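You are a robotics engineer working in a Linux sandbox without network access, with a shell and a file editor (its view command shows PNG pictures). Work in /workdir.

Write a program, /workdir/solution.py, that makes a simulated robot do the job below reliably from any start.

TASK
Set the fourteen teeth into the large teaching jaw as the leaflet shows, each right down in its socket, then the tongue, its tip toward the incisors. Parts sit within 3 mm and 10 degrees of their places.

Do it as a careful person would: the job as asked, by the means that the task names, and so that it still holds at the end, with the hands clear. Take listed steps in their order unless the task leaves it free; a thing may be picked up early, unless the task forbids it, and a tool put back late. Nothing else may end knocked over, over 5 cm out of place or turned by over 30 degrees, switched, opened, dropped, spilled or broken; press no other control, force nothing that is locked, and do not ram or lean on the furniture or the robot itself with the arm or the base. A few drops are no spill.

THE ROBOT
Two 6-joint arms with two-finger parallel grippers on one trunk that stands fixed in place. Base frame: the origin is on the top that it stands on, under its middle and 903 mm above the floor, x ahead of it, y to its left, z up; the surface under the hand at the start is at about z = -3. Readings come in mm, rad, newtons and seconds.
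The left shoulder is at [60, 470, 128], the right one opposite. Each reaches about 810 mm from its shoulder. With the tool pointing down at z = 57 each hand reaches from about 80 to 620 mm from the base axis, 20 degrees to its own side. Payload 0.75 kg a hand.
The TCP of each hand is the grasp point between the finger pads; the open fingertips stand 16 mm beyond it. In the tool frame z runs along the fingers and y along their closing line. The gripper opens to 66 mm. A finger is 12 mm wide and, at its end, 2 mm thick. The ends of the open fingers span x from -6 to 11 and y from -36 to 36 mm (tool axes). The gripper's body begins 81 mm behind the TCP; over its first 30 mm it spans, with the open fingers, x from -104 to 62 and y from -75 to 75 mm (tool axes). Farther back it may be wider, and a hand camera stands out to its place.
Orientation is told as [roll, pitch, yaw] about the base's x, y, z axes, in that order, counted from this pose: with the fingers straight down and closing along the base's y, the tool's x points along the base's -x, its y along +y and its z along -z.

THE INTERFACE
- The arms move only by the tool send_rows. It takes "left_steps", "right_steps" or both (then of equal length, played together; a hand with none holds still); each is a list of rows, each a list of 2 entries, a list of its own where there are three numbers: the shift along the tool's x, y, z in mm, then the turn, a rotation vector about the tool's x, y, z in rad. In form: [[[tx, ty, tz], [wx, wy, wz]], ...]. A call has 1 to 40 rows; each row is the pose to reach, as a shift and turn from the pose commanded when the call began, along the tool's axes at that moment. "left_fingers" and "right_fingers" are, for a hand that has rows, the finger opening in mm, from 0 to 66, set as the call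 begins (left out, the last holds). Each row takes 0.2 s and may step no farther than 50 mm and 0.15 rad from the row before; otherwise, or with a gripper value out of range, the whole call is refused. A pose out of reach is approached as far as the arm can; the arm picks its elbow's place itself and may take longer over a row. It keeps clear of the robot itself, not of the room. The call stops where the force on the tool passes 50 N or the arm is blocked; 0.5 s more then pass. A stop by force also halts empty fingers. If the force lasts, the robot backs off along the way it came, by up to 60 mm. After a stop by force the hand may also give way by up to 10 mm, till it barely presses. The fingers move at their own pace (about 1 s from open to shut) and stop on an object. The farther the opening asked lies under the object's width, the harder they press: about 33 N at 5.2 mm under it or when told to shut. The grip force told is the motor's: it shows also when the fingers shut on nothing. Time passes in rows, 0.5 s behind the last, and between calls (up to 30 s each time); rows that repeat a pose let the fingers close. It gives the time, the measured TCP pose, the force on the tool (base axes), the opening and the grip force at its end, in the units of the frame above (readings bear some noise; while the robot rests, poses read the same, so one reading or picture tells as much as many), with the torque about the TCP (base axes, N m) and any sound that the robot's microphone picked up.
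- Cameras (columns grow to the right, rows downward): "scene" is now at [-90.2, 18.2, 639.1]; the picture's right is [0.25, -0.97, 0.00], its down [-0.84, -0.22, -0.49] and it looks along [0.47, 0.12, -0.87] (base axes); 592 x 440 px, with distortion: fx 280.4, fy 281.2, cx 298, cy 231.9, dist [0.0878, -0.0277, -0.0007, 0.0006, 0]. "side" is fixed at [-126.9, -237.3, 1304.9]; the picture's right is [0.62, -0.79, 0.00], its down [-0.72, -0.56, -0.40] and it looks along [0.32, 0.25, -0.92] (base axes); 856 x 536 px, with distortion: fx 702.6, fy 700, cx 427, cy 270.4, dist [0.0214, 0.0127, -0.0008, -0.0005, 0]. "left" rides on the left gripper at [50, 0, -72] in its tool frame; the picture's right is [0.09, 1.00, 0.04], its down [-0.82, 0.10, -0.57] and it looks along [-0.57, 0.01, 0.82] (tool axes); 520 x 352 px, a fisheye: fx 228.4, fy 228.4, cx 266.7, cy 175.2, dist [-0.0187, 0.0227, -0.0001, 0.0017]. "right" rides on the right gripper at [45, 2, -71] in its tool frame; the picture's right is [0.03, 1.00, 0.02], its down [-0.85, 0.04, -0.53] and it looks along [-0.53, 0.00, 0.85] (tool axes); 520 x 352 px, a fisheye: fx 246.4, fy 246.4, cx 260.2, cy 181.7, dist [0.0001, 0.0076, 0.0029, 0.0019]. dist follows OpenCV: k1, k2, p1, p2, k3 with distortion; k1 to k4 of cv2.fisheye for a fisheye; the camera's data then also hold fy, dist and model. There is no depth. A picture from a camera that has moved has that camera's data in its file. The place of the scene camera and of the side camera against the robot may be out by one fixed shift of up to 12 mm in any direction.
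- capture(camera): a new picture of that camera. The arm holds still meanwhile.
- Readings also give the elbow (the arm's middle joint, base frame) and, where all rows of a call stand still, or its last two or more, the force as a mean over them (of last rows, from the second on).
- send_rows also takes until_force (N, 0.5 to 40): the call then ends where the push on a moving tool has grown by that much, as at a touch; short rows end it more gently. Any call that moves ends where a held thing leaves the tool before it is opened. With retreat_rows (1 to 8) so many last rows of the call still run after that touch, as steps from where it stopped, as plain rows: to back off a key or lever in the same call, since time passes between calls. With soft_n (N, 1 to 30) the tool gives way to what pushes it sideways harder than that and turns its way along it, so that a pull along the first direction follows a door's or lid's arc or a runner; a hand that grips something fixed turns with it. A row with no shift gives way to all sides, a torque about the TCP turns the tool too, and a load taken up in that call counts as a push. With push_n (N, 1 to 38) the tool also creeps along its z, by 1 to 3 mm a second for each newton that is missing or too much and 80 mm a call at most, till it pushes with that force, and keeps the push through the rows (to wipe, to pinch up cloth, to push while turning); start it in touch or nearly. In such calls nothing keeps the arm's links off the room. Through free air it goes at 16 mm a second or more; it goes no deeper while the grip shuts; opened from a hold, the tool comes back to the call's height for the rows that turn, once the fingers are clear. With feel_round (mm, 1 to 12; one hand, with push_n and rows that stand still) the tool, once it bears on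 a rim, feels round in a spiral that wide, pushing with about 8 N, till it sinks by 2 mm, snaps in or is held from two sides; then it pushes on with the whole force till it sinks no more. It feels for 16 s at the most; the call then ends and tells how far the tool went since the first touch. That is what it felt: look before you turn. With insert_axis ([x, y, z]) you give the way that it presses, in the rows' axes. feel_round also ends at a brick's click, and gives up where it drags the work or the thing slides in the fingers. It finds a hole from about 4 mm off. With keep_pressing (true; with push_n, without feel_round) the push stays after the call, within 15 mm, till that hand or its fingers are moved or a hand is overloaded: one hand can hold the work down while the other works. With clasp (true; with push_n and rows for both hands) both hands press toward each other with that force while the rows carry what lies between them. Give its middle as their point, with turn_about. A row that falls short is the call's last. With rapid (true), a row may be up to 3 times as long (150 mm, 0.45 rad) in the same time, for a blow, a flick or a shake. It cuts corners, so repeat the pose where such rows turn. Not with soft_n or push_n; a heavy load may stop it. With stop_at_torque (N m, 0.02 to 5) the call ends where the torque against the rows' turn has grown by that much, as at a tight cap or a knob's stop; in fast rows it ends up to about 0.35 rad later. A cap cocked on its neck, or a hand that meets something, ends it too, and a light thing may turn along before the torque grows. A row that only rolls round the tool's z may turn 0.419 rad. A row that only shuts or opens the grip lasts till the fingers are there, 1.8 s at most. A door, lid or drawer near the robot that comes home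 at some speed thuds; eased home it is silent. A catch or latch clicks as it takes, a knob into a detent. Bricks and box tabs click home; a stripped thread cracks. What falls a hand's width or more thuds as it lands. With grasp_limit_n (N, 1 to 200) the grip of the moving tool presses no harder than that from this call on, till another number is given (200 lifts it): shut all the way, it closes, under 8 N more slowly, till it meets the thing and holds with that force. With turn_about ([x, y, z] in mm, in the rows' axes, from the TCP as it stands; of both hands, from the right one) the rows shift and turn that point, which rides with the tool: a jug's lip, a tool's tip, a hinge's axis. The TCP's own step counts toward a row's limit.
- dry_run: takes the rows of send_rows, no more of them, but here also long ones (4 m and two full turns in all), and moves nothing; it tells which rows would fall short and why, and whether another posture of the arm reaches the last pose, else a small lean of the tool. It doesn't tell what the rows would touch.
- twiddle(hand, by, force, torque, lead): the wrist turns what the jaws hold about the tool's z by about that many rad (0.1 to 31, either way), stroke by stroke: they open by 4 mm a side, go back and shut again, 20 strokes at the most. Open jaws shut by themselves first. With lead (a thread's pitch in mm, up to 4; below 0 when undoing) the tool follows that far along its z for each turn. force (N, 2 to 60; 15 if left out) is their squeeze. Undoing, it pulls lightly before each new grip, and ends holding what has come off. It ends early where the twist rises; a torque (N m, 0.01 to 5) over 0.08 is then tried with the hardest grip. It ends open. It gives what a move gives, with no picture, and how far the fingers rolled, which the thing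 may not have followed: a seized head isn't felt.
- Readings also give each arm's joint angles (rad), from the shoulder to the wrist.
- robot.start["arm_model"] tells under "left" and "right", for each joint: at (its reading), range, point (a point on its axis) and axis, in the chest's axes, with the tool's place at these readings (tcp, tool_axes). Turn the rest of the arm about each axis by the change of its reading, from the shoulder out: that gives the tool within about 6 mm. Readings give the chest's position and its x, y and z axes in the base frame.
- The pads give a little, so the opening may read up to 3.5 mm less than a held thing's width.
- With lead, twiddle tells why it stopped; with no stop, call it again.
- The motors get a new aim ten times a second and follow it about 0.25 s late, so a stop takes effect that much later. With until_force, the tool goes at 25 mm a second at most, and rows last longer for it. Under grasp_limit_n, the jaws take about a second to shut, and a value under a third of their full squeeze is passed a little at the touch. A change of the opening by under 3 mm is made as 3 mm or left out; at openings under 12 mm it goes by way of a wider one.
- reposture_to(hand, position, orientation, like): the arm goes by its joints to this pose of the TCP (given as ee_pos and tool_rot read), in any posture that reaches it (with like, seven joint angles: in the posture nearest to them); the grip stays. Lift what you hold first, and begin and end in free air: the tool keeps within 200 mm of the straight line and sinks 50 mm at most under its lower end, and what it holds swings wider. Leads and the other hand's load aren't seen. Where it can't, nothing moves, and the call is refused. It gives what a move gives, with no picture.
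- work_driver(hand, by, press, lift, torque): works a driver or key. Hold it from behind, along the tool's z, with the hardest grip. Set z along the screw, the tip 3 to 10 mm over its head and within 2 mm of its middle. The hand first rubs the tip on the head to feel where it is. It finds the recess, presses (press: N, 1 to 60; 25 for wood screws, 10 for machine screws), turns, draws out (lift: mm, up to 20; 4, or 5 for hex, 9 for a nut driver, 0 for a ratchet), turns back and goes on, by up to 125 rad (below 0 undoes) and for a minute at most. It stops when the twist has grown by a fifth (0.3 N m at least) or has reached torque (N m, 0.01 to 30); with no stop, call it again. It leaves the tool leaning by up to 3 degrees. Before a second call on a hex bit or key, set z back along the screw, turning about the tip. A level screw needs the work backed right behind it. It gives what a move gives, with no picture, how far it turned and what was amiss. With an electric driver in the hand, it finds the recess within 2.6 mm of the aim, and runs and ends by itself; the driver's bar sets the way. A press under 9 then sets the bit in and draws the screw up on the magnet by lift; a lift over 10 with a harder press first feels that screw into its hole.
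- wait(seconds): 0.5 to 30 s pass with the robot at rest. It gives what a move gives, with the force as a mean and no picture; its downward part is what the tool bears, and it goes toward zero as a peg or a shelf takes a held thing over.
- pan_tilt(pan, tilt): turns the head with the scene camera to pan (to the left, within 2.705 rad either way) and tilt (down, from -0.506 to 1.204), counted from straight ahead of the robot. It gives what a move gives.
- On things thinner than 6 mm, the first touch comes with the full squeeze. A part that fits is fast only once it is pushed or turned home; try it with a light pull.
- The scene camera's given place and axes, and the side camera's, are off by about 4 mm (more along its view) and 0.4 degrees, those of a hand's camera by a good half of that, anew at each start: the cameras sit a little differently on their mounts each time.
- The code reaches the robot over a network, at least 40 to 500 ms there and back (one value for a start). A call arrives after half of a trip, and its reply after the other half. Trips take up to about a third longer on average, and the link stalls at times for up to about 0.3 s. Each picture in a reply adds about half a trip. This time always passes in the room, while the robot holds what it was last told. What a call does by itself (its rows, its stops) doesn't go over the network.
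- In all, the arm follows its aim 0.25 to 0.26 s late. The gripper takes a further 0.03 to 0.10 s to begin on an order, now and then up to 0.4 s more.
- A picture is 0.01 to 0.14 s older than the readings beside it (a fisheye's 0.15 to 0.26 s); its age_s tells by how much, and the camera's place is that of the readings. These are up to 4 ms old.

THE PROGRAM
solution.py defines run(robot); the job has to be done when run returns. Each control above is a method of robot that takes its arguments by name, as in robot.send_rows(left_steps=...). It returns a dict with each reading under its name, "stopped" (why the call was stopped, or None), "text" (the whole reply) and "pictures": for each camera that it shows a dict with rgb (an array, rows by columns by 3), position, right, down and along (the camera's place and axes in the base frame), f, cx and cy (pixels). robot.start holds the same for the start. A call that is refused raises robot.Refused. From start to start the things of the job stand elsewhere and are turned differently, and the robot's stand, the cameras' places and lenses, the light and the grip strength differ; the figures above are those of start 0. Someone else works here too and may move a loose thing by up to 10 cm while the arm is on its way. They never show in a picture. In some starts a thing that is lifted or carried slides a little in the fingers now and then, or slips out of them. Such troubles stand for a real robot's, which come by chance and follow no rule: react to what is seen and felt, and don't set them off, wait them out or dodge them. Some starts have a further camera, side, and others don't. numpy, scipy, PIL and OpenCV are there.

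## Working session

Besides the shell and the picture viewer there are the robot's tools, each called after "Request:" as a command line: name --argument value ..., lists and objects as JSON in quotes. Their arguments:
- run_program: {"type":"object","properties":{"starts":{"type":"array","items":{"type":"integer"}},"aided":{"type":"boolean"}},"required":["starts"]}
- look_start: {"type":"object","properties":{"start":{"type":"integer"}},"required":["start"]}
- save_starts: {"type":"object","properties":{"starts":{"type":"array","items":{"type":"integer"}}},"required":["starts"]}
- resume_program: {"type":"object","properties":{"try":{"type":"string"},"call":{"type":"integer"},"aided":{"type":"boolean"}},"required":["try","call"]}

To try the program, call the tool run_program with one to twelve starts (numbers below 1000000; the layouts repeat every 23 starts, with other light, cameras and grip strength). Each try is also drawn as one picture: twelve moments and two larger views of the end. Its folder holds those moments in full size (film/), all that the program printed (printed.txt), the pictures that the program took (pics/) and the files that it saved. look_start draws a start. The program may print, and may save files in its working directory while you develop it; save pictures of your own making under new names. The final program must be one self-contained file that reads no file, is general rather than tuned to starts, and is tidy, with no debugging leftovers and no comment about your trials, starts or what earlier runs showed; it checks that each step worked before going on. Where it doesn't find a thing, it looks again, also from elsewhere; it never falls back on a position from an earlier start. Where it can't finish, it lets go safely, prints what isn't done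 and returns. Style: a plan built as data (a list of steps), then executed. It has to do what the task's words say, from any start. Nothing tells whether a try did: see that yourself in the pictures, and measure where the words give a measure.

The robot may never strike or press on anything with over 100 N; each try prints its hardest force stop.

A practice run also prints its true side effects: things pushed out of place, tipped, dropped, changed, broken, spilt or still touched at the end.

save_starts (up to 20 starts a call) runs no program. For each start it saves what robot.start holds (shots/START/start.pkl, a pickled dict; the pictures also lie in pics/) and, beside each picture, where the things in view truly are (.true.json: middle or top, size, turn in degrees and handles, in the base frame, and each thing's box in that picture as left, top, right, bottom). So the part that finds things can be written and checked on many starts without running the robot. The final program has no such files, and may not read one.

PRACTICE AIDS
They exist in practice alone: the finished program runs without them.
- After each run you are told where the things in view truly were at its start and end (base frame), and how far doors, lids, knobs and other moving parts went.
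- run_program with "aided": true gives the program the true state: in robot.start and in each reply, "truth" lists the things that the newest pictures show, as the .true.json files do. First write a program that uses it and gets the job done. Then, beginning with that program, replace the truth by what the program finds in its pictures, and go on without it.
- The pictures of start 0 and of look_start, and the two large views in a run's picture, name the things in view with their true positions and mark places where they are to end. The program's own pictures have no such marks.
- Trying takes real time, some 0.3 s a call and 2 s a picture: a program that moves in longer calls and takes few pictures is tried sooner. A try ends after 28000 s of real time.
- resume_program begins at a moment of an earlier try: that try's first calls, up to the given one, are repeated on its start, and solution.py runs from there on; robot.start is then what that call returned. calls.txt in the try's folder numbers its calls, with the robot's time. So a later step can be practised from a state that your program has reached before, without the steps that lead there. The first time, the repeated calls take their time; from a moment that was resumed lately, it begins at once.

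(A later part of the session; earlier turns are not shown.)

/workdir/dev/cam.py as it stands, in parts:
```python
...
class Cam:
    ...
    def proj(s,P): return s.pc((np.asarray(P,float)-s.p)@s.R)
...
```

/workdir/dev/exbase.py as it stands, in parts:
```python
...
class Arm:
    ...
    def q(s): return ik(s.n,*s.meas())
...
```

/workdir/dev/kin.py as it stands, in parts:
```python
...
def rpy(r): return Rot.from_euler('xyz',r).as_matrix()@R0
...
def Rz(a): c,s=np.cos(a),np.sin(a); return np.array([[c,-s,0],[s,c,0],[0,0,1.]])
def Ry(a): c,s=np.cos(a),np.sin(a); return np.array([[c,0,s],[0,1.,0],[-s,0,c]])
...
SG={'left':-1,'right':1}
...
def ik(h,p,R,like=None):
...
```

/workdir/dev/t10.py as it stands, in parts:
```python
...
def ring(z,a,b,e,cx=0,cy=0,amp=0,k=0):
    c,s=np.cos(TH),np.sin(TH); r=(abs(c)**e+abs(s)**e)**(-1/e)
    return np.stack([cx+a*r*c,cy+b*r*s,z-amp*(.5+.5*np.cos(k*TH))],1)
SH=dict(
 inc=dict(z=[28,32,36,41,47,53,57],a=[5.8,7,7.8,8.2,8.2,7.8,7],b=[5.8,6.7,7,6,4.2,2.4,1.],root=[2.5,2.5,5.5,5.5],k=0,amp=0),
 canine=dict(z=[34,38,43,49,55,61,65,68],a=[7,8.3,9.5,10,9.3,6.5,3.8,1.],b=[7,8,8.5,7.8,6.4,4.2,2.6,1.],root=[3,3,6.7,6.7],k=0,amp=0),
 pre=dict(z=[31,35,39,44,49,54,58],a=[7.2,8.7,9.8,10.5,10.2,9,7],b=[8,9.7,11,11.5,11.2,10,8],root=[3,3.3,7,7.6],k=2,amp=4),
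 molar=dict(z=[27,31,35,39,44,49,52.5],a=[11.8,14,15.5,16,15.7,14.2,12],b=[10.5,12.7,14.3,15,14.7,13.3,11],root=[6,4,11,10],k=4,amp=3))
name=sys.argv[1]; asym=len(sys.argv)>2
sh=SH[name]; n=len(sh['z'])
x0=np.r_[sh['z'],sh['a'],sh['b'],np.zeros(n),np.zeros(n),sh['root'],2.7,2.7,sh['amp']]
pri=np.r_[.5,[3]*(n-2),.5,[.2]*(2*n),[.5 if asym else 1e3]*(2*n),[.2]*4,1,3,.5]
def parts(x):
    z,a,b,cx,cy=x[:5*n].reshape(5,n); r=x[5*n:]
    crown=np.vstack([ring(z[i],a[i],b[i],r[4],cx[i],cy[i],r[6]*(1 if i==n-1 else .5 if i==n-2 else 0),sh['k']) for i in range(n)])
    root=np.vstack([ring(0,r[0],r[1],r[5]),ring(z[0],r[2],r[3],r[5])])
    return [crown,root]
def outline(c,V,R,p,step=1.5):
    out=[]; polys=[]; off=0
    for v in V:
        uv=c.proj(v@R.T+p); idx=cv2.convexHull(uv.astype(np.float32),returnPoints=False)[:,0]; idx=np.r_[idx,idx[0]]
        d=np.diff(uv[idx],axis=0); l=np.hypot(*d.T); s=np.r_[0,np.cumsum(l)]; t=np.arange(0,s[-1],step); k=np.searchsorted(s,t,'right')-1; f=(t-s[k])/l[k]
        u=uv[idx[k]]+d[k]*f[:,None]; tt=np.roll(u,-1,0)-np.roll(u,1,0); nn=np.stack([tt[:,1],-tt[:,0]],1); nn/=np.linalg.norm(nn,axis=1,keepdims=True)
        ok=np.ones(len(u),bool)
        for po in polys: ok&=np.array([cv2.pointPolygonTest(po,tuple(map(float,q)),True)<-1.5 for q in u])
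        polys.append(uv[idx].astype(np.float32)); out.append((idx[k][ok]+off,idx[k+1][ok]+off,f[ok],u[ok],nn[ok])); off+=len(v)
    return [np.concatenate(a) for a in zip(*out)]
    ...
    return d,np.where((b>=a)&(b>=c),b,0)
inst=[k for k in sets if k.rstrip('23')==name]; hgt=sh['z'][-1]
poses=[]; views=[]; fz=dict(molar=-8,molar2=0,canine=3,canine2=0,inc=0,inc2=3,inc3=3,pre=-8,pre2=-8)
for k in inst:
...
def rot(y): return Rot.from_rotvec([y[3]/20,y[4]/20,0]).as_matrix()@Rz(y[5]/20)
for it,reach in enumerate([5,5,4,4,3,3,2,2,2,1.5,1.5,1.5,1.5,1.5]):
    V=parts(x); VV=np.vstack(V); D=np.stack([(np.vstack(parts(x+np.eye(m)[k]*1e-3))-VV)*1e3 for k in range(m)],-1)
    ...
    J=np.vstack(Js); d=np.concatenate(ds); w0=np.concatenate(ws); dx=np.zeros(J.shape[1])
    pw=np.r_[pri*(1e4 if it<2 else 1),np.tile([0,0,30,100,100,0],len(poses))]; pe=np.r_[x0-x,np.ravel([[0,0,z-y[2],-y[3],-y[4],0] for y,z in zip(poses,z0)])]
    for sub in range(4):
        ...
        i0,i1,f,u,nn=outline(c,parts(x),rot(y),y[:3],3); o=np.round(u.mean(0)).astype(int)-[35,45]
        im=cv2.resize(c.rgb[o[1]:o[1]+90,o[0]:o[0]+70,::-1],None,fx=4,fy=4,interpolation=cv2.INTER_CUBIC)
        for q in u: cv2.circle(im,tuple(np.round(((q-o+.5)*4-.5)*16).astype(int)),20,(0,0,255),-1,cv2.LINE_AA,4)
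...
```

View /workdir/v/molar.png

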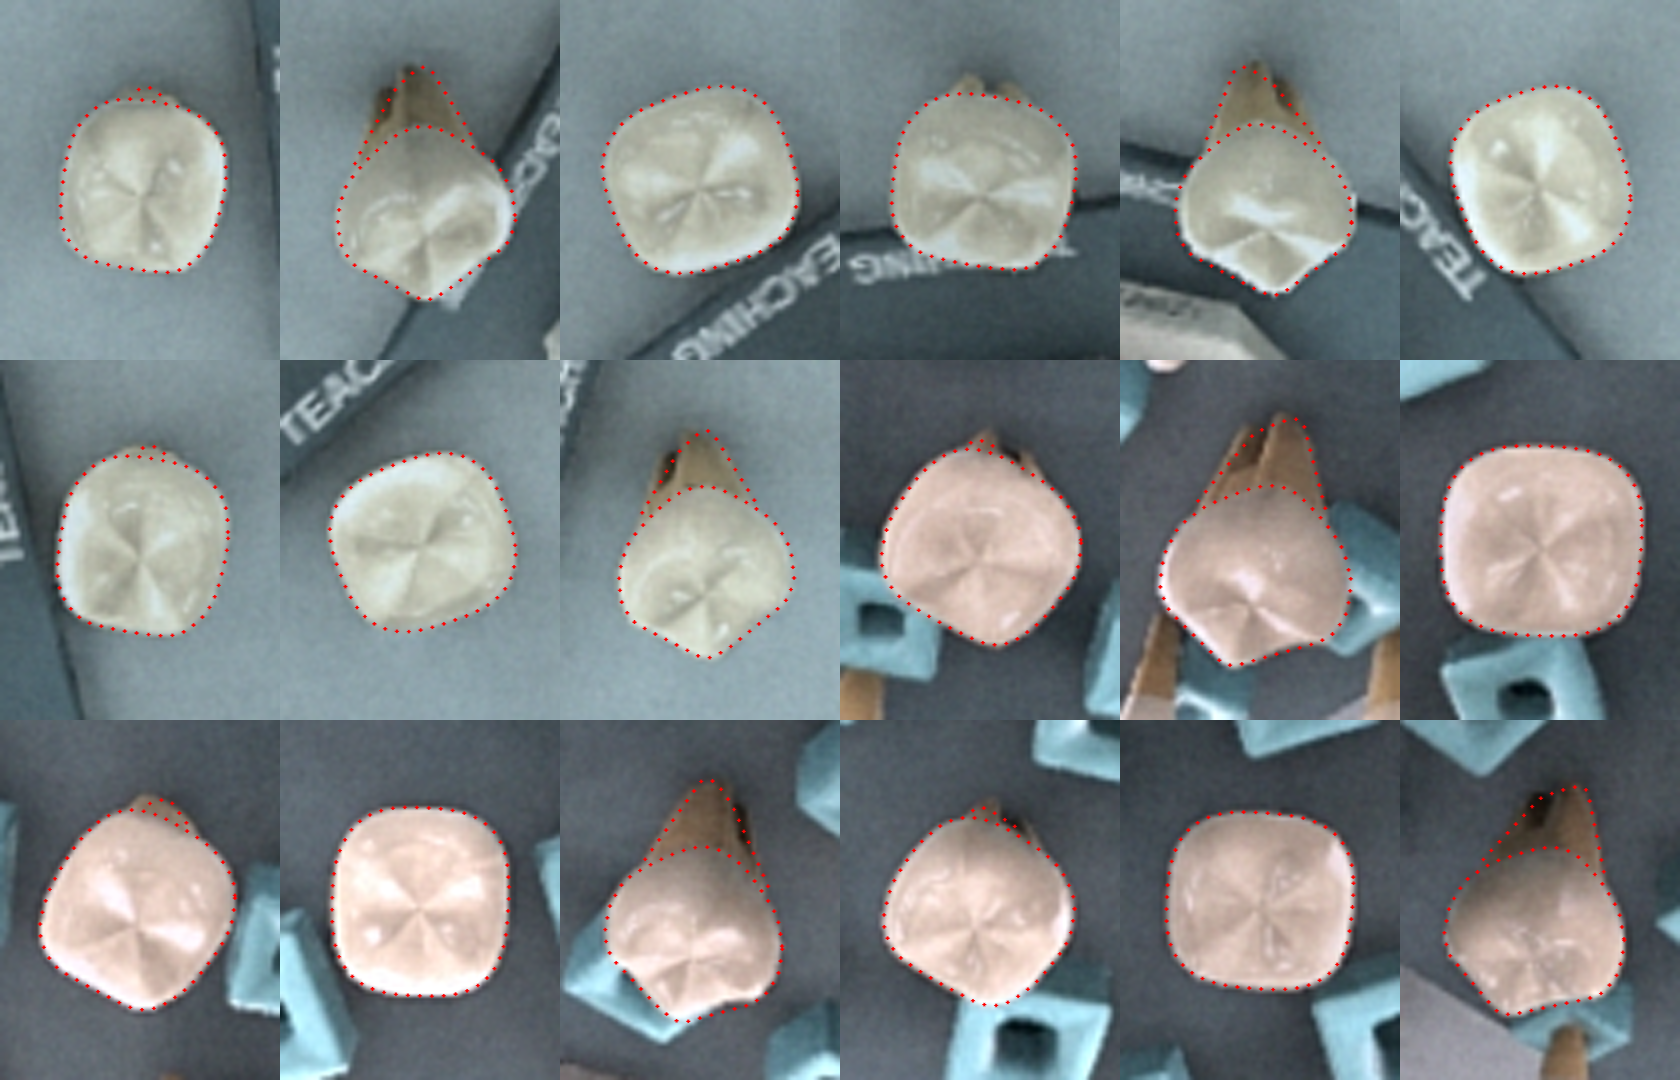

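View /workdir/v/pre.png

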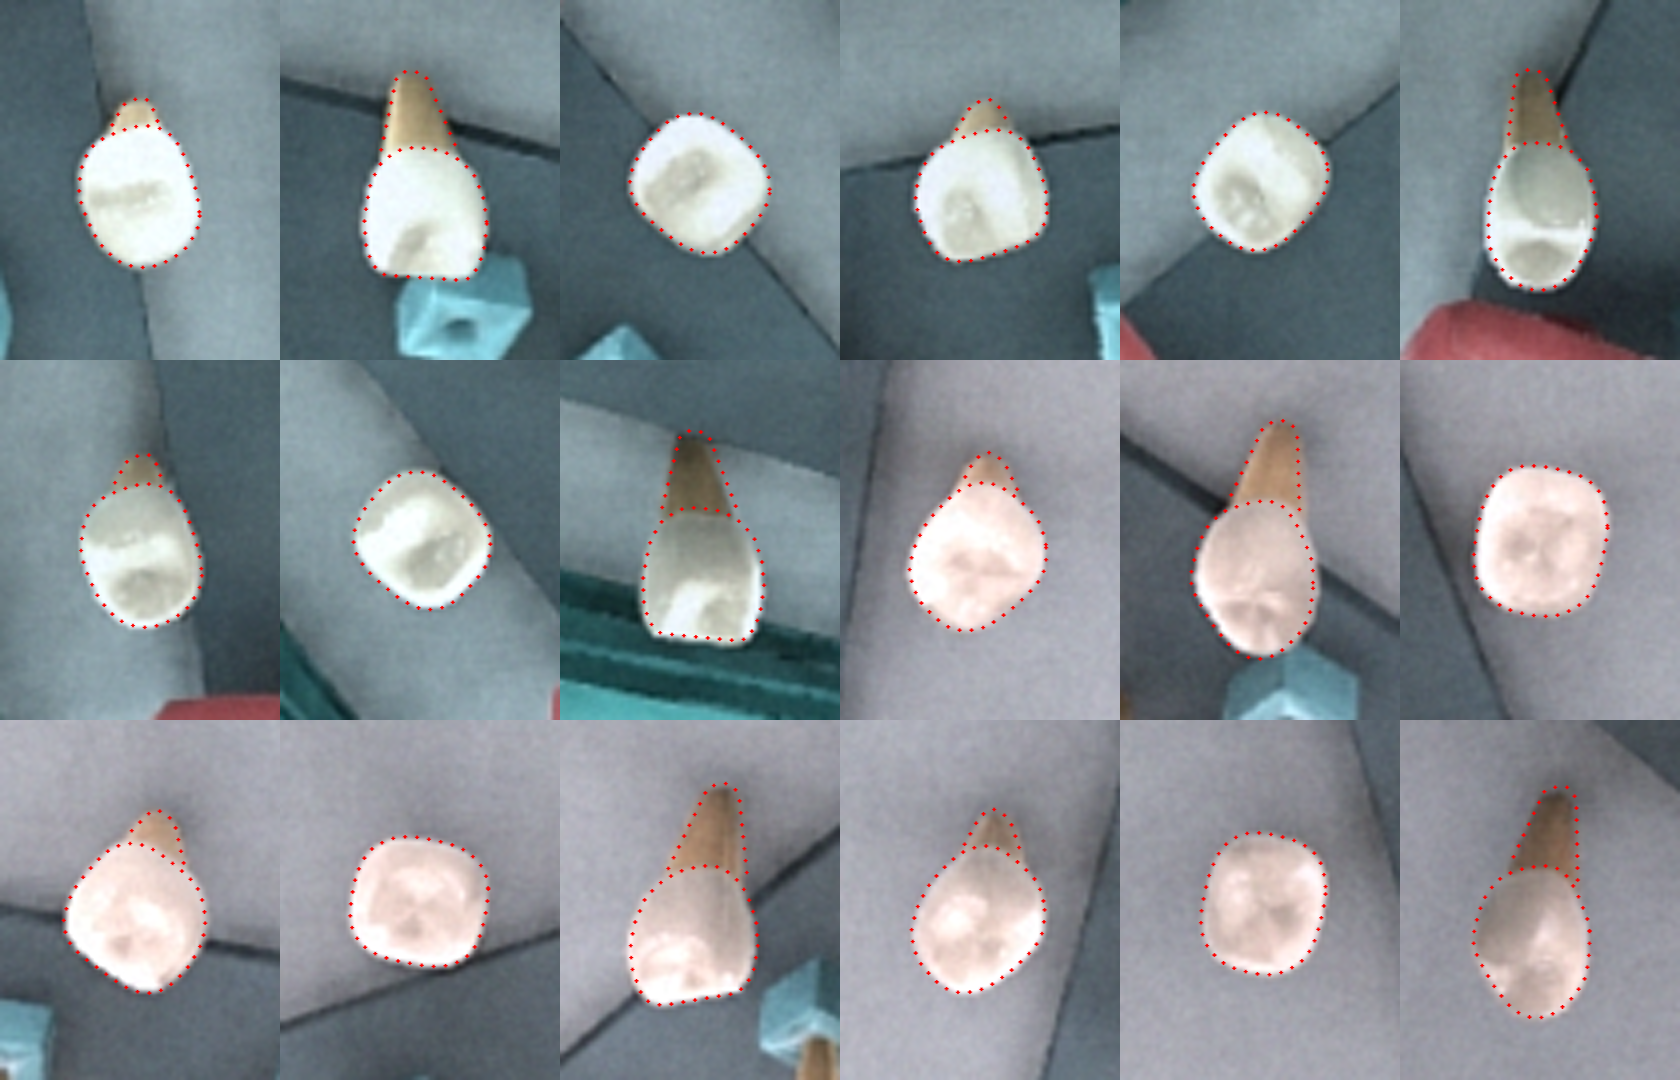

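```bash
cd /workdir; python3 - <<'E'
s=open('dev/t10.py').read()
s=s.replace("root=[6,4,11,10],k=4","root=[2.3,4.5,5.8,10.3,4.6,5.6],k=4").replace("sh['root'],2.7,2.7,sh['amp']]","sh['root'][:4],2.7,2.7,sh['amp'],sh['root'][4:]]").replace("[.2]*4,1,3,.5]","[.2]*4,1,3,.5,[.5]*len(sh['root'][4:])]")
s=s.replace("    return [crown,root]","    if len(r)>7: return [crown]+[np.vstack([ring(0,r[0],r[1],r[5],s*r[7]),ring(z[0],r[2],r[3],r[5],s*r[8])]) for s in (1,-1)]\n    return [crown,root]")
s=s.replace("        for po in polys:","        for po in polys+[cv2.convexHull(c.proj(w@R.T+p).astype(np.float32)) for w in V[1:] if w is not v and v is not V[0]]:")
s=s.replace("q)),True)<-1.5 for q in u])","q)),True)<(-1.5 if po is polys[0] else 0) for q in u])")
s=s.replace("inc=dict(z=[28,32,36,41,47,53,57],a=[5.8,7,7.8,8.2,8.2,7.8,7],b=[5.8,6.7,7,6,4.2,2.4,1.],root=[2.5,2.5,5.5,5.5]","inc=dict(z=[31,36,41,47,53,56.5],a=[6.2,7.5,8.1,8.2,7.5,6.2],b=[6.6,7,6.5,5.1,3.4,2.3],root=[2.5,3.2,6.2,6.5]")
s=s.replace("z=[34,38,43,49,55,61,65,68],a=[7,8.3,9.5,10,9.3,6.5,3.8,1.],b=[7,8,8.5,7.8,6.4,4.2,2.6,1.],root=[3,3,6.7,6.7]","z=[37.2,43,50,55,61,67.5],a=[7.8,9.4,10.2,9.2,6.3,1.5],b=[7.8,8.3,7.4,6.4,4.7,2.],root=[3.6,3.8,7.8,7.7]")
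s=s.replace("z=[31,35,39,44,49,54,58],a=[7.2,8.7,9.8,10.5,10.2,9,7],b=[8,9.7,11,11.5,11.2,10,8],root=[3,3.3,7,7.6]","z=[32,37,43,49,54,57.6],a=[7.2,9.2,10.2,10.1,9,7.6],b=[8.3,10.2,11.4,11.3,10.4,8.6],root=[3.5,3.6,7,8.3]")
s=s.replace("z=[27,31,35,39,44,49,52.5],a=[11.8,14,15.5,16,15.7,14.2,12],b=[10.5,12.7,14.3,15,14.7,13.3,11]","z=[27.5,33,39,44,48.5,51.5],a=[10.5,13.8,15.7,15.4,14.1,12.1],b=[10,13.1,14.7,14.5,13,10.4]")
open('dev/t10.py','w').write(s)
E
python3 dev/t10.py molar a;  python3 dev/t10.py pre a; for n in inc canine pre molar; do python3 dev/t10.py $n | head -5; done
cat > dev/t11.py <<'E'
import sys; sys.path.insert(0,'dev')
src=open('dev/t10.py').read()
src=src.replace("name=sys.argv[1]; asym=len(sys.argv)>2","name='tongue'; asym=True; SH['tongue']=dict(z=[-49,-42,-25,0,20,34,44,49.5],a=[22,24.5,26.5,25.5,22,17,10,2],b=[9,10.5,11,10,8.5,6.5,4,1],root=[1,1,1,1],k=0,amp=0)")
src=src.replace("    if len(r)>7","    return [crown[:,[2,0,1]]+[0,0,34]]\n    if len(r)>7")
src=src.replace("[.5 if asym else 1e3]*(2*n)","[1e3]*n,[.1]*n").replace("fz=dict(","fz=dict(tongue=-1,").replace("[0,0,30,100,100,0]","[10,0,30,1e4,1e4,0]").replace("[5,5,4,4,3,3,2,2,2,","[8,8,8,8,6,6,5,5,4,4,3,3,2,2,2,").replace("it<2","it<1").replace("hgt=sh['z'][-1]","hgt=45")
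src=src.replace("[35,45]","[75,75]").replace("+90,","+150,").replace("+70,","+150,").replace("fx=4,fy=4","fx=2.5,fy=2.5").replace("+.5)*4-","+.5)*2.5-").replace(",6,1)",",4,1)")
exec(src)
E
python3 dev/t11.py
```

```text
molar 0.19395894796396226 0.83187190240183 0.2454521250317263
[[27.78 33.58 39.47 44.72 48.14 50.96]
 [10.4  14.3  15.73 15.36 14.23 12.4 ]
 [10.3  13.61 14.69 14.49 13.13 10.79]
 [-0.3  -0.12 -0.04 -0.03 -0.06 -0.13]
 [ 0.67 -0.07 -0.19 -0.2  -0.06 -0.12]]
[ 1.24  5.65  6.08 10.69  2.9   2.84  4.49  4.08  5.22]
molar [ -23.76 -161.41   -8.     -0.     -0.03] [207.64 -71.3   16.53] 68.50904146038593 ((209, -72, 17), 69)
molar2 [-215.81  -56.19    0.17    0.      0.02] [313.73 112.9   24.46] 157.27237217428058 ((316, 111, 25), 157)
pre 0.24979347435738533 0.7656798795785248 0.2866118468731293
[[33.43 37.07 43.01 49.3  53.93 57.52]
 [ 7.72  9.12 10.16 10.12  8.75  7.66]
 [ 8.62 10.26 11.35 11.31 10.47  8.46]
 [ 0.53 -0.   -0.3  -0.3  -0.18  0.36]
 [ 0.02 -0.27 -0.36 -0.32 -0.2   0.36]]
[3.58 3.27 6.81 9.14 2.87 2.85 4.23]
pre [303.03  42.55  -7.92   0.02   0.05] [ 398.83 -392.67   19.56] -81.38185475400219 ((398, -394, 20), -82)
pre2 [-198.17 -159.58   -7.98   -0.04    0.  ] [213.03  97.92  19.51] 149.27846619615076 ((216, 97, 20), 148)
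inc 0.20669599451606377 0.8285449490268767 0.25493058326498874
[[31.2  36.1  40.96 47.08 52.91 56.27]
 [ 6.24  7.47  8.07  8.24  7.52  6.16]
 [ 6.79  6.99  6.5   5.07  3.43  2.31]]
[2.41 3.37 6.23 6.49 2.84 2.91 0.5 ]
canine 0.21438060721462643 0.8113101903695409 0.25855547012373226
[[37.52 43.06 50.7  54.9  61.06 66.68]
 [ 7.93  9.39 10.21  9.13  6.38  2.1 ]
 [ 8.11  8.28  7.27  6.4   4.76  2.63]]
[3.71 3.8  7.84 7.7  2.78 2.74 0.66]
pre 0.30413289966139523 0.7122877122877123 0.3147434921177694
[[32.87 37.32 43.19 49.34 53.85 57.16]
 [ 7.64  9.37 10.11 10.14  9.11  8.23]
 [ 8.16 10.32 11.38 11.28 10.5   9.04]]
[3.69 3.63 6.79 8.98 2.86 2.9  4.96]
molar 0.20623178065071243 0.8151260504201681 0.25179711311946174
[[27.7  33.41 39.43 44.72 48.1  50.95]
 [10.26 14.24 15.73 15.36 14.23 12.41]
 [ 9.64 13.56 14.69 14.5  13.19 10.82]]
[ 1.19  5.6   6.05 10.64  2.9   2.89  4.43  4.11  5.24]
tongue 0.2638288038612387 0.7628927089508002 0.30053316319807977
[[-47.3  -42.49 -25.4   -0.21  20.47  34.27  44.01  49.83]
 [ 18.42  24.22  26.6   25.7   23.24  18.8   13.09   3.8 ]
 [  7.91  11.58  12.81  12.37  10.8    8.64   6.18  -1.85]
 [ -0.    -0.    -0.     0.01  -0.    -0.     0.     0.  ]
 [ -6.43  -2.6   -1.11  -1.81  -4.04  -6.42  -8.57 -10.86]]
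[ 1.    1.    1.    1.    3.01  2.7  -0.4 ]
tongue [264.25 115.26  -1.14   0.    -0.  ] [ 470.19 -356.53   20.04] 78.23878466349504 ((470, -357, 21), 78)
```

View /workdir/v/tongue.png

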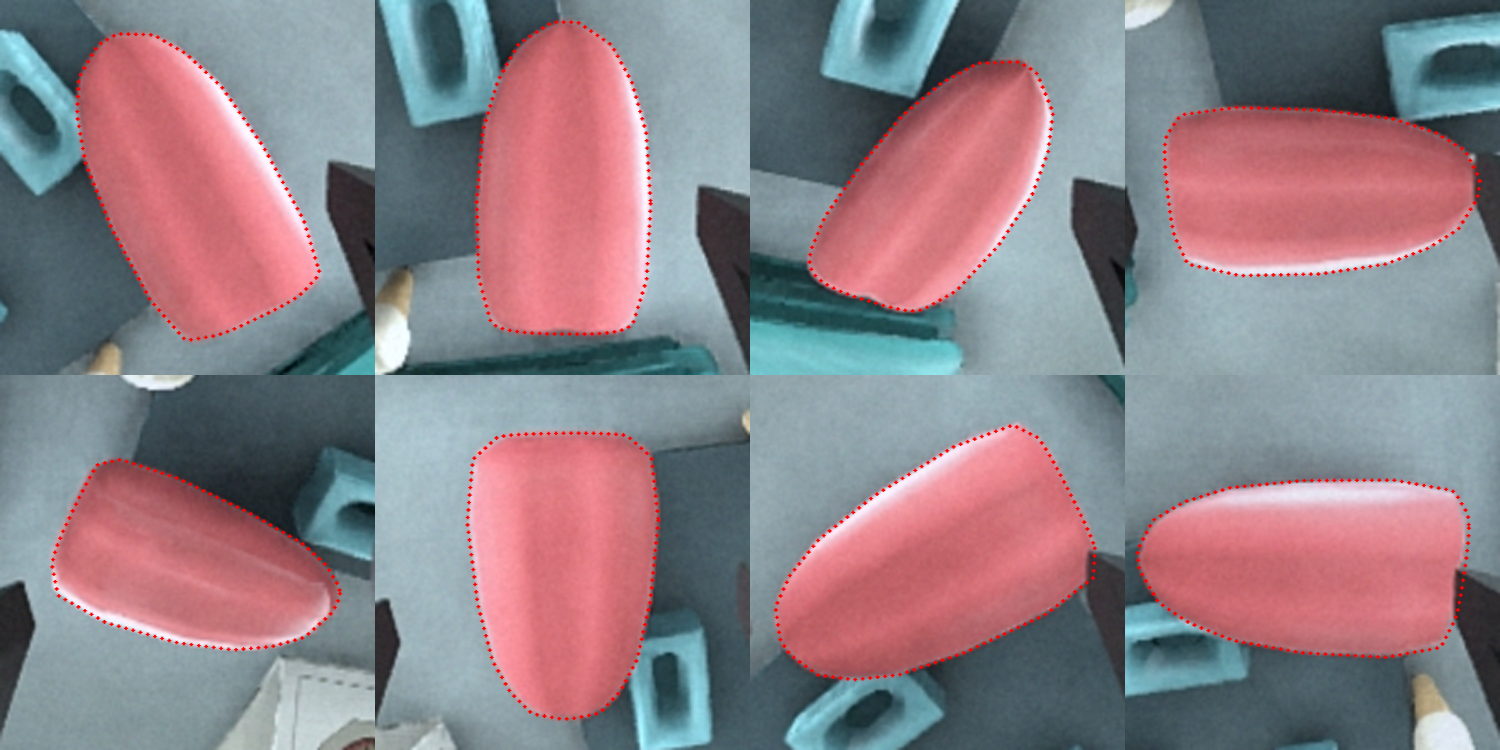

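```bash
cd /workdir; cat > dev/t12.py <<'E'
import sys; sys.path.insert(0,'dev')
from cam import *; from kin import *
np.set_printoptions(precision=2,suppress=True,linewidth=200)
def feats(h,q):
    s=SG[h]; R=Rz(s*q[0]); ax=[R[:,2]*s,R[:,1]]
    R=R@Ry(q[1]); u=R@np.array([59.55,0,300]); ax.append(R[:,1]); R=R@Ry(q[2]); f=R[:,2]*300; ax.append(R[:,2]*s); R=R@Rz(s*q[3]); ax.append(R[:,1]); R=R@Ry(q[4]); ax.append(R[:,2]*s); R=R@Rz(s*q[5])
    g=np.array([0,0,-1.]); arms=[u/300,f/300,R[:,2],R[:,0]]
    return np.array([[np.cross(a,g)@ax[j]*(j<=last) for a,last in zip(arms,(1,2,4,5))] for j in range(6)])
D=[]
for run in sys.argv[1:]:
    L=pickle.load(open(f'runs/{run}/log.pkl','rb')); prev={}
    for e in L:
        if e['kind']!='go': continue
        h=e['hand']; r=e['r']; qc=ik(h,e['p'],e['R']); q=ik(h,np.array(r[h+'_ee_pos']),rpy(r[h+'_tool_rot']))
        if qc is None or q is None: continue
        if h in prev and np.abs(q-qc).max()<.06: D.append((h,run,qc,q,q-prev[h][1],qc-prev[h][0]))
        prev[h]=(qc,q)
print(len(D))
for sel in ('left','right',''):
  print(sel)
  for j in range(6):
    d=[x for x in D if abs(x[4][j])>.03 and x[0].startswith(sel)]
    F=np.array([feats(x[0],x[3])[j] for x in d]); s=np.sign([x[4][j] for x in d]); e=np.array([(x[3]-x[2])[j]*1000 for x in d])
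    g=F@np.linalg.lstsq(np.c_[F,s,s*0+1],e,rcond=None)[0][:4]
    A=np.c_[F,s*0+1,s,s*abs(g)]; w=np.ones(len(e))
    for it in range(5):
        c=np.linalg.solve(A.T@(A*w[:,None])+np.eye(7)*.01,A.T@(w*e)); r=e-A@c; w=1/(1+(r/4)**2)
    print(j,len(e),c,'rms',r.std().round(2),'med',np.median(abs(r)).round(2))
E
python3 dev/t12.py 005_start15 006_start15 008_start15; cat dev/ex2.py | head -40
```

```text
408
left
0 59 [ 0.    0.    0.    0.    0.48 -2.76  0.  ] rms 1.96 med 1.15
1 53 [ 19.04  -5.56   1.81   0.45  12.06 -11.11   0.01] rms 5.01 med 1.91
2 58 [  0.    28.03  -3.15  -0.45 -17.25  11.32  -0.4 ] rms 4.27 med 1.81
3 51 [ 0.    0.    4.81 -0.42 -0.43 -1.79 -0.79] rms 2.59 med 1.87
4 62 [ 0.    0.   10.28  0.12  0.52 -0.86 -0.28] rms 3.27 med 1.81
5 61 [  0.     0.     0.   -22.36   0.97  -5.38  -1.28] rms 3.38 med 2.03
right
0 112 [ 0.    0.    0.    0.   -0.13 -4.34  0.  ] rms 2.43 med 1.24
1 109 [ 15.67  23.1    4.31  -1.03 -13.05  -1.64  -0.51] rms 3.81 med 1.47
2 120 [ 0.   15.97 -2.29  0.5  -6.15 -3.99 -0.28] rms 3.69 med 1.99
3 88 [ 0.    0.    6.26 -0.35 -0.02 -1.63 -0.53] rms 2.63 med 1.71
4 119 [ 0.    0.    6.21  0.79  1.64 -1.74 -0.58] rms 3.37 med 2.4
5 144 [ 0.    0.    0.    6.15 -0.14 -5.65 -0.9 ] rms 5.26 med 2.46

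0 171 [ 0.    0.    0.    0.    0.02 -3.78  0.  ] rms 2.4 med 1.49
1 162 [ 16.27  20.61   4.65  -0.69 -10.94  -5.54  -0.54] rms 4.14 med 1.55
2 178 [ 0.   20.03 -2.23  0.22 -9.76 -2.4  -0.27] rms 4.04 med 2.21
3 139 [ 0.    0.    5.63 -0.35 -0.16 -1.68 -0.64] rms 2.62 med 1.8
4 181 [ 0.    0.    8.83  0.47  1.24 -1.47 -0.3 ] rms 3.37 med 2.41
5 205 [ 0.    0.    0.    3.66  0.13 -5.63 -0.18] rms 4.74 med 2.39
def run(robot):
    a=Arm(robot,'right')
    try:
        a.go(a.p,tag='still')
        a.sync([350,-120,200],rpy([0,0,0]))
        a.go(a.p,tag='still')
        a.go(a.p,tag='still',hold=10)
        q=a.qc()
        for j in range(6):
            for d in [4]*6+[-4]*12+[4]*6:
                q=q.copy(); q[j]+=d/1000*(1 if j<3 else 2); a.goq(q,tag=f'j{j} {d}',hold=0)
        rng=np.random.default_rng(0)
        for k in range(30):
            a.go(np.array([350,-120,200])+rng.normal(size=3)*15,tag='rand',hold=k%3)
    finally:
        save(robot)
```

```bash
cd /workdir; python3 - <<'E'
import sys; sys.path.insert(0,'dev')
from cam import *; from kin import *
np.set_printoptions(precision=1,suppress=True,linewidth=250)
L=pickle.load(open('runs/005_start15/log.pkl','rb'))
D=[]
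for e in L:
    if e['kind']!='go': continue
    h=e['hand']; r=e['r']; qc=ik(h,e['p'],e['R']); q=ik(h,np.array(r[h+'_ee_pos']),rpy(r[h+'_tool_rot'])); D.append((e['tag'],qc,q))
q0=D[3][1]
for j in range(6):
    d=[x for x in D if x[0].startswith(f'j{j}')]
    print(j,'cmd',np.array([(x[1]-q0)[j]*1000 for x in d])); print('  got',np.array([(x[2]-q0)[j]*1000 for x in d]))
d=[x for x in D if x[0].startswith('j5')]
for j in range(5): print('idle',j,np.array([(x[2]-q0)[j]*1000 for x in d]))
d=[x for x in D if x[0].startswith('rand')]
for j in range(3):
    print(j,'step',np.diff([x[1][j]*1000 for x in d]).round()); print('   err',np.array([(x[2]-x[1])[j]*1000 for x in d[1:]]).round())
E
```

```text
0 cmd [  4.   8.  12.  16.  20.  24.  20.  16.  12.   8.   4.  -0.  -4.  -8. -12. -16. -20. -24. -20. -16. -12.  -8.  -4.  -0.]
  got [  0.3   2.6   7.   10.3  14.2  20.7  20.8  20.9  18.1  12.4  10.7   6.8   1.4   0.6  -5.8  -7.1 -12.  -16.1 -16.1 -16.3 -16.1 -15.6 -10.1  -3.6]
1 cmd [  4.   8.  12.  16.  20.  24.  20.  16.  12.   8.   4.  -0.  -4.  -8. -12. -16. -20. -24. -20. -16. -12.  -8.  -4.  -0.]
  got [10.9 17.7 19.  19.2 29.3 31.8 31.9 31.9 32.  32.  32.3 31.1 28.5 23.2 22.2 15.  16.3 10.8  5.6  5.9  4.8  4.8  5.   7.2]
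2 cmd [  4.   8.  12.  16.  20.  24.  20.  16.  12.   8.   4.   0.  -4.  -8. -12. -16. -20. -24. -20. -16. -12.  -8.  -4.   0.]
  got [ 11.3  10.4  10.8  17.8  24.   32.1  31.3  30.7  28.3  20.6  17.5  14.1   9.4   6.2   2.3   1.1  -2.1 -12.2 -10.8  -3.6  -1.7  -3.    1.    4.5]
3 cmd [  8.  16.  24.  32.  40.  48.  40.  32.  24.  16.   8.   0.  -8. -16. -24. -32. -40. -48. -40. -32. -24. -16.  -8.   0.]
  got [  2.1  15.2  18.8  25.2  33.3  41.   43.8  38.1  29.6  17.7  17.1   3.8  -6.7 -14.9 -17.7 -27.5 -35.7 -47.4 -43.2 -35.4 -27.5 -23.2 -14.7  -6.1]
4 cmd [  8.  16.  24.  32.  40.  48.  40.  32.  24.  16.   8.  -0.  -8. -16. -24. -32. -40. -48. -40. -32. -24. -16.  -8.  -0.]
  got [  7.5  17.8  19.1  29.3  36.8  49.3  47.5  35.4  32.7  11.2   6.6   1.9  -4.2  -9.5 -16.7 -27.2 -28.6 -39.9 -38.3 -39.1 -26.9 -18.5 -15.   -2.1]
5 cmd [  8.  16.  24.  32.  40.  48.  40.  32.  24.  16.   8.   0.  -8. -16. -24. -32. -40. -48. -40. -32. -24. -16.  -8.   0.]
  got [  1.    9.   16.5  25.7  32.3  41.6  41.9  43.5  30.8  20.2  20.2  11.2   3.1  -4.7 -12.6 -20.2 -28.1 -35.7 -35.8 -35.3 -28.4 -21.5 -17.2  -9.9]
idle 0 [-1.9 -2.8 -2.5 -2.2 -2.5 -2.2 -2.9 -2.4 -2.1 -2.8 -2.8 -2.7 -1.7 -2.5 -2.5 -2.1 -2.  -2.5 -2.7 -2.1 -2.2 -2.4 -3.  -2.8]
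idle 1 [14.2 15.4 13.8 13.3 14.1 14.  13.5 13.9 14.1 13.7 13.7 13.2 13.9 15.1 13.2 12.7 14.6 12.6 12.3 12.9 13.5 12.6 13.1 12.6]
idle 2 [ 7.6  5.8  7.8  8.5  8.   8.3  8.9  8.3  9.  10.2 10.2 10.3  9.3  7.2 10.4 11.2  8.3 10.7 11.2 10.2  9.4 11.2  9.6 10.6]
idle 3 [ 0.7  1.1  0.6 -0.5 -0.6 -1.6 -0.4 -1.1  2.1  1.9  1.9  0.5 -2.2 -1.2 -1.2 -1.8 -2.8 -2.2 -2.2 -3.  -3.3 -3.6  2.1  1.2]
idle 4 [ 0.9  2.9 -3.1 -1.9  1.4  2.9  1.1 -4.2 -6.2 -7.1 -7.1 -5.1 -1.7  4.  -3.6 -0.4 -1.4  0.2  0.  -1.7  2.2 -4.5  4.1  0. ]
0 step [ -8.   2.  32.  38. -50.   4. -59.  28.  35.   8. -31.  23. -79.  47.  54. -54.  48.  10. -85.  29.  34. -31.  71. -98.  59.  18. -31.  38. -95.]
   err [ 7.  5. -4. -4.  3. -0. -1. -3. -2. -7.  2. -6.  1. -4. -3.  3. -5. -6.  2. -5. -5.  2. -5.  1. -5. -5.  3. -5. -1.]
1 step [ -19.  111. -164.  -14.   36.  113.  -39.   13.  -90.    8.   76.  -59.   37.   81.  -20.   67. -180.   15.    2.  -37.   59.  134. -203.   93.  -94.  173. -136.   22.   40.]
   err [32. 10. 36. 33. 11.  7. 31. 17. 31. 22. 10. 33.  9.  9. 30.  5. 31. 16. 14. 31. 11.  9. 29.  5. 27.  4. 33.  8.  5.]
2 step [  43. -119.  212.   85.  -99. -181.   37.   34.   88.    8. -141.   68.  -92.  -64.  -54.  -28.  265.  -11.   51.  -65.   13. -255.  311. -196.  185. -226.  274. -117. -117.]
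   err [  1.  18. -10.  -4.  12.  25.   5.   1.   2.   4.  14.  -1.  15.  17.  22.  21.   3.  12.   3.  19.   6.  18.   4.  25.   9.  29.  -2.  21.  25.]
```

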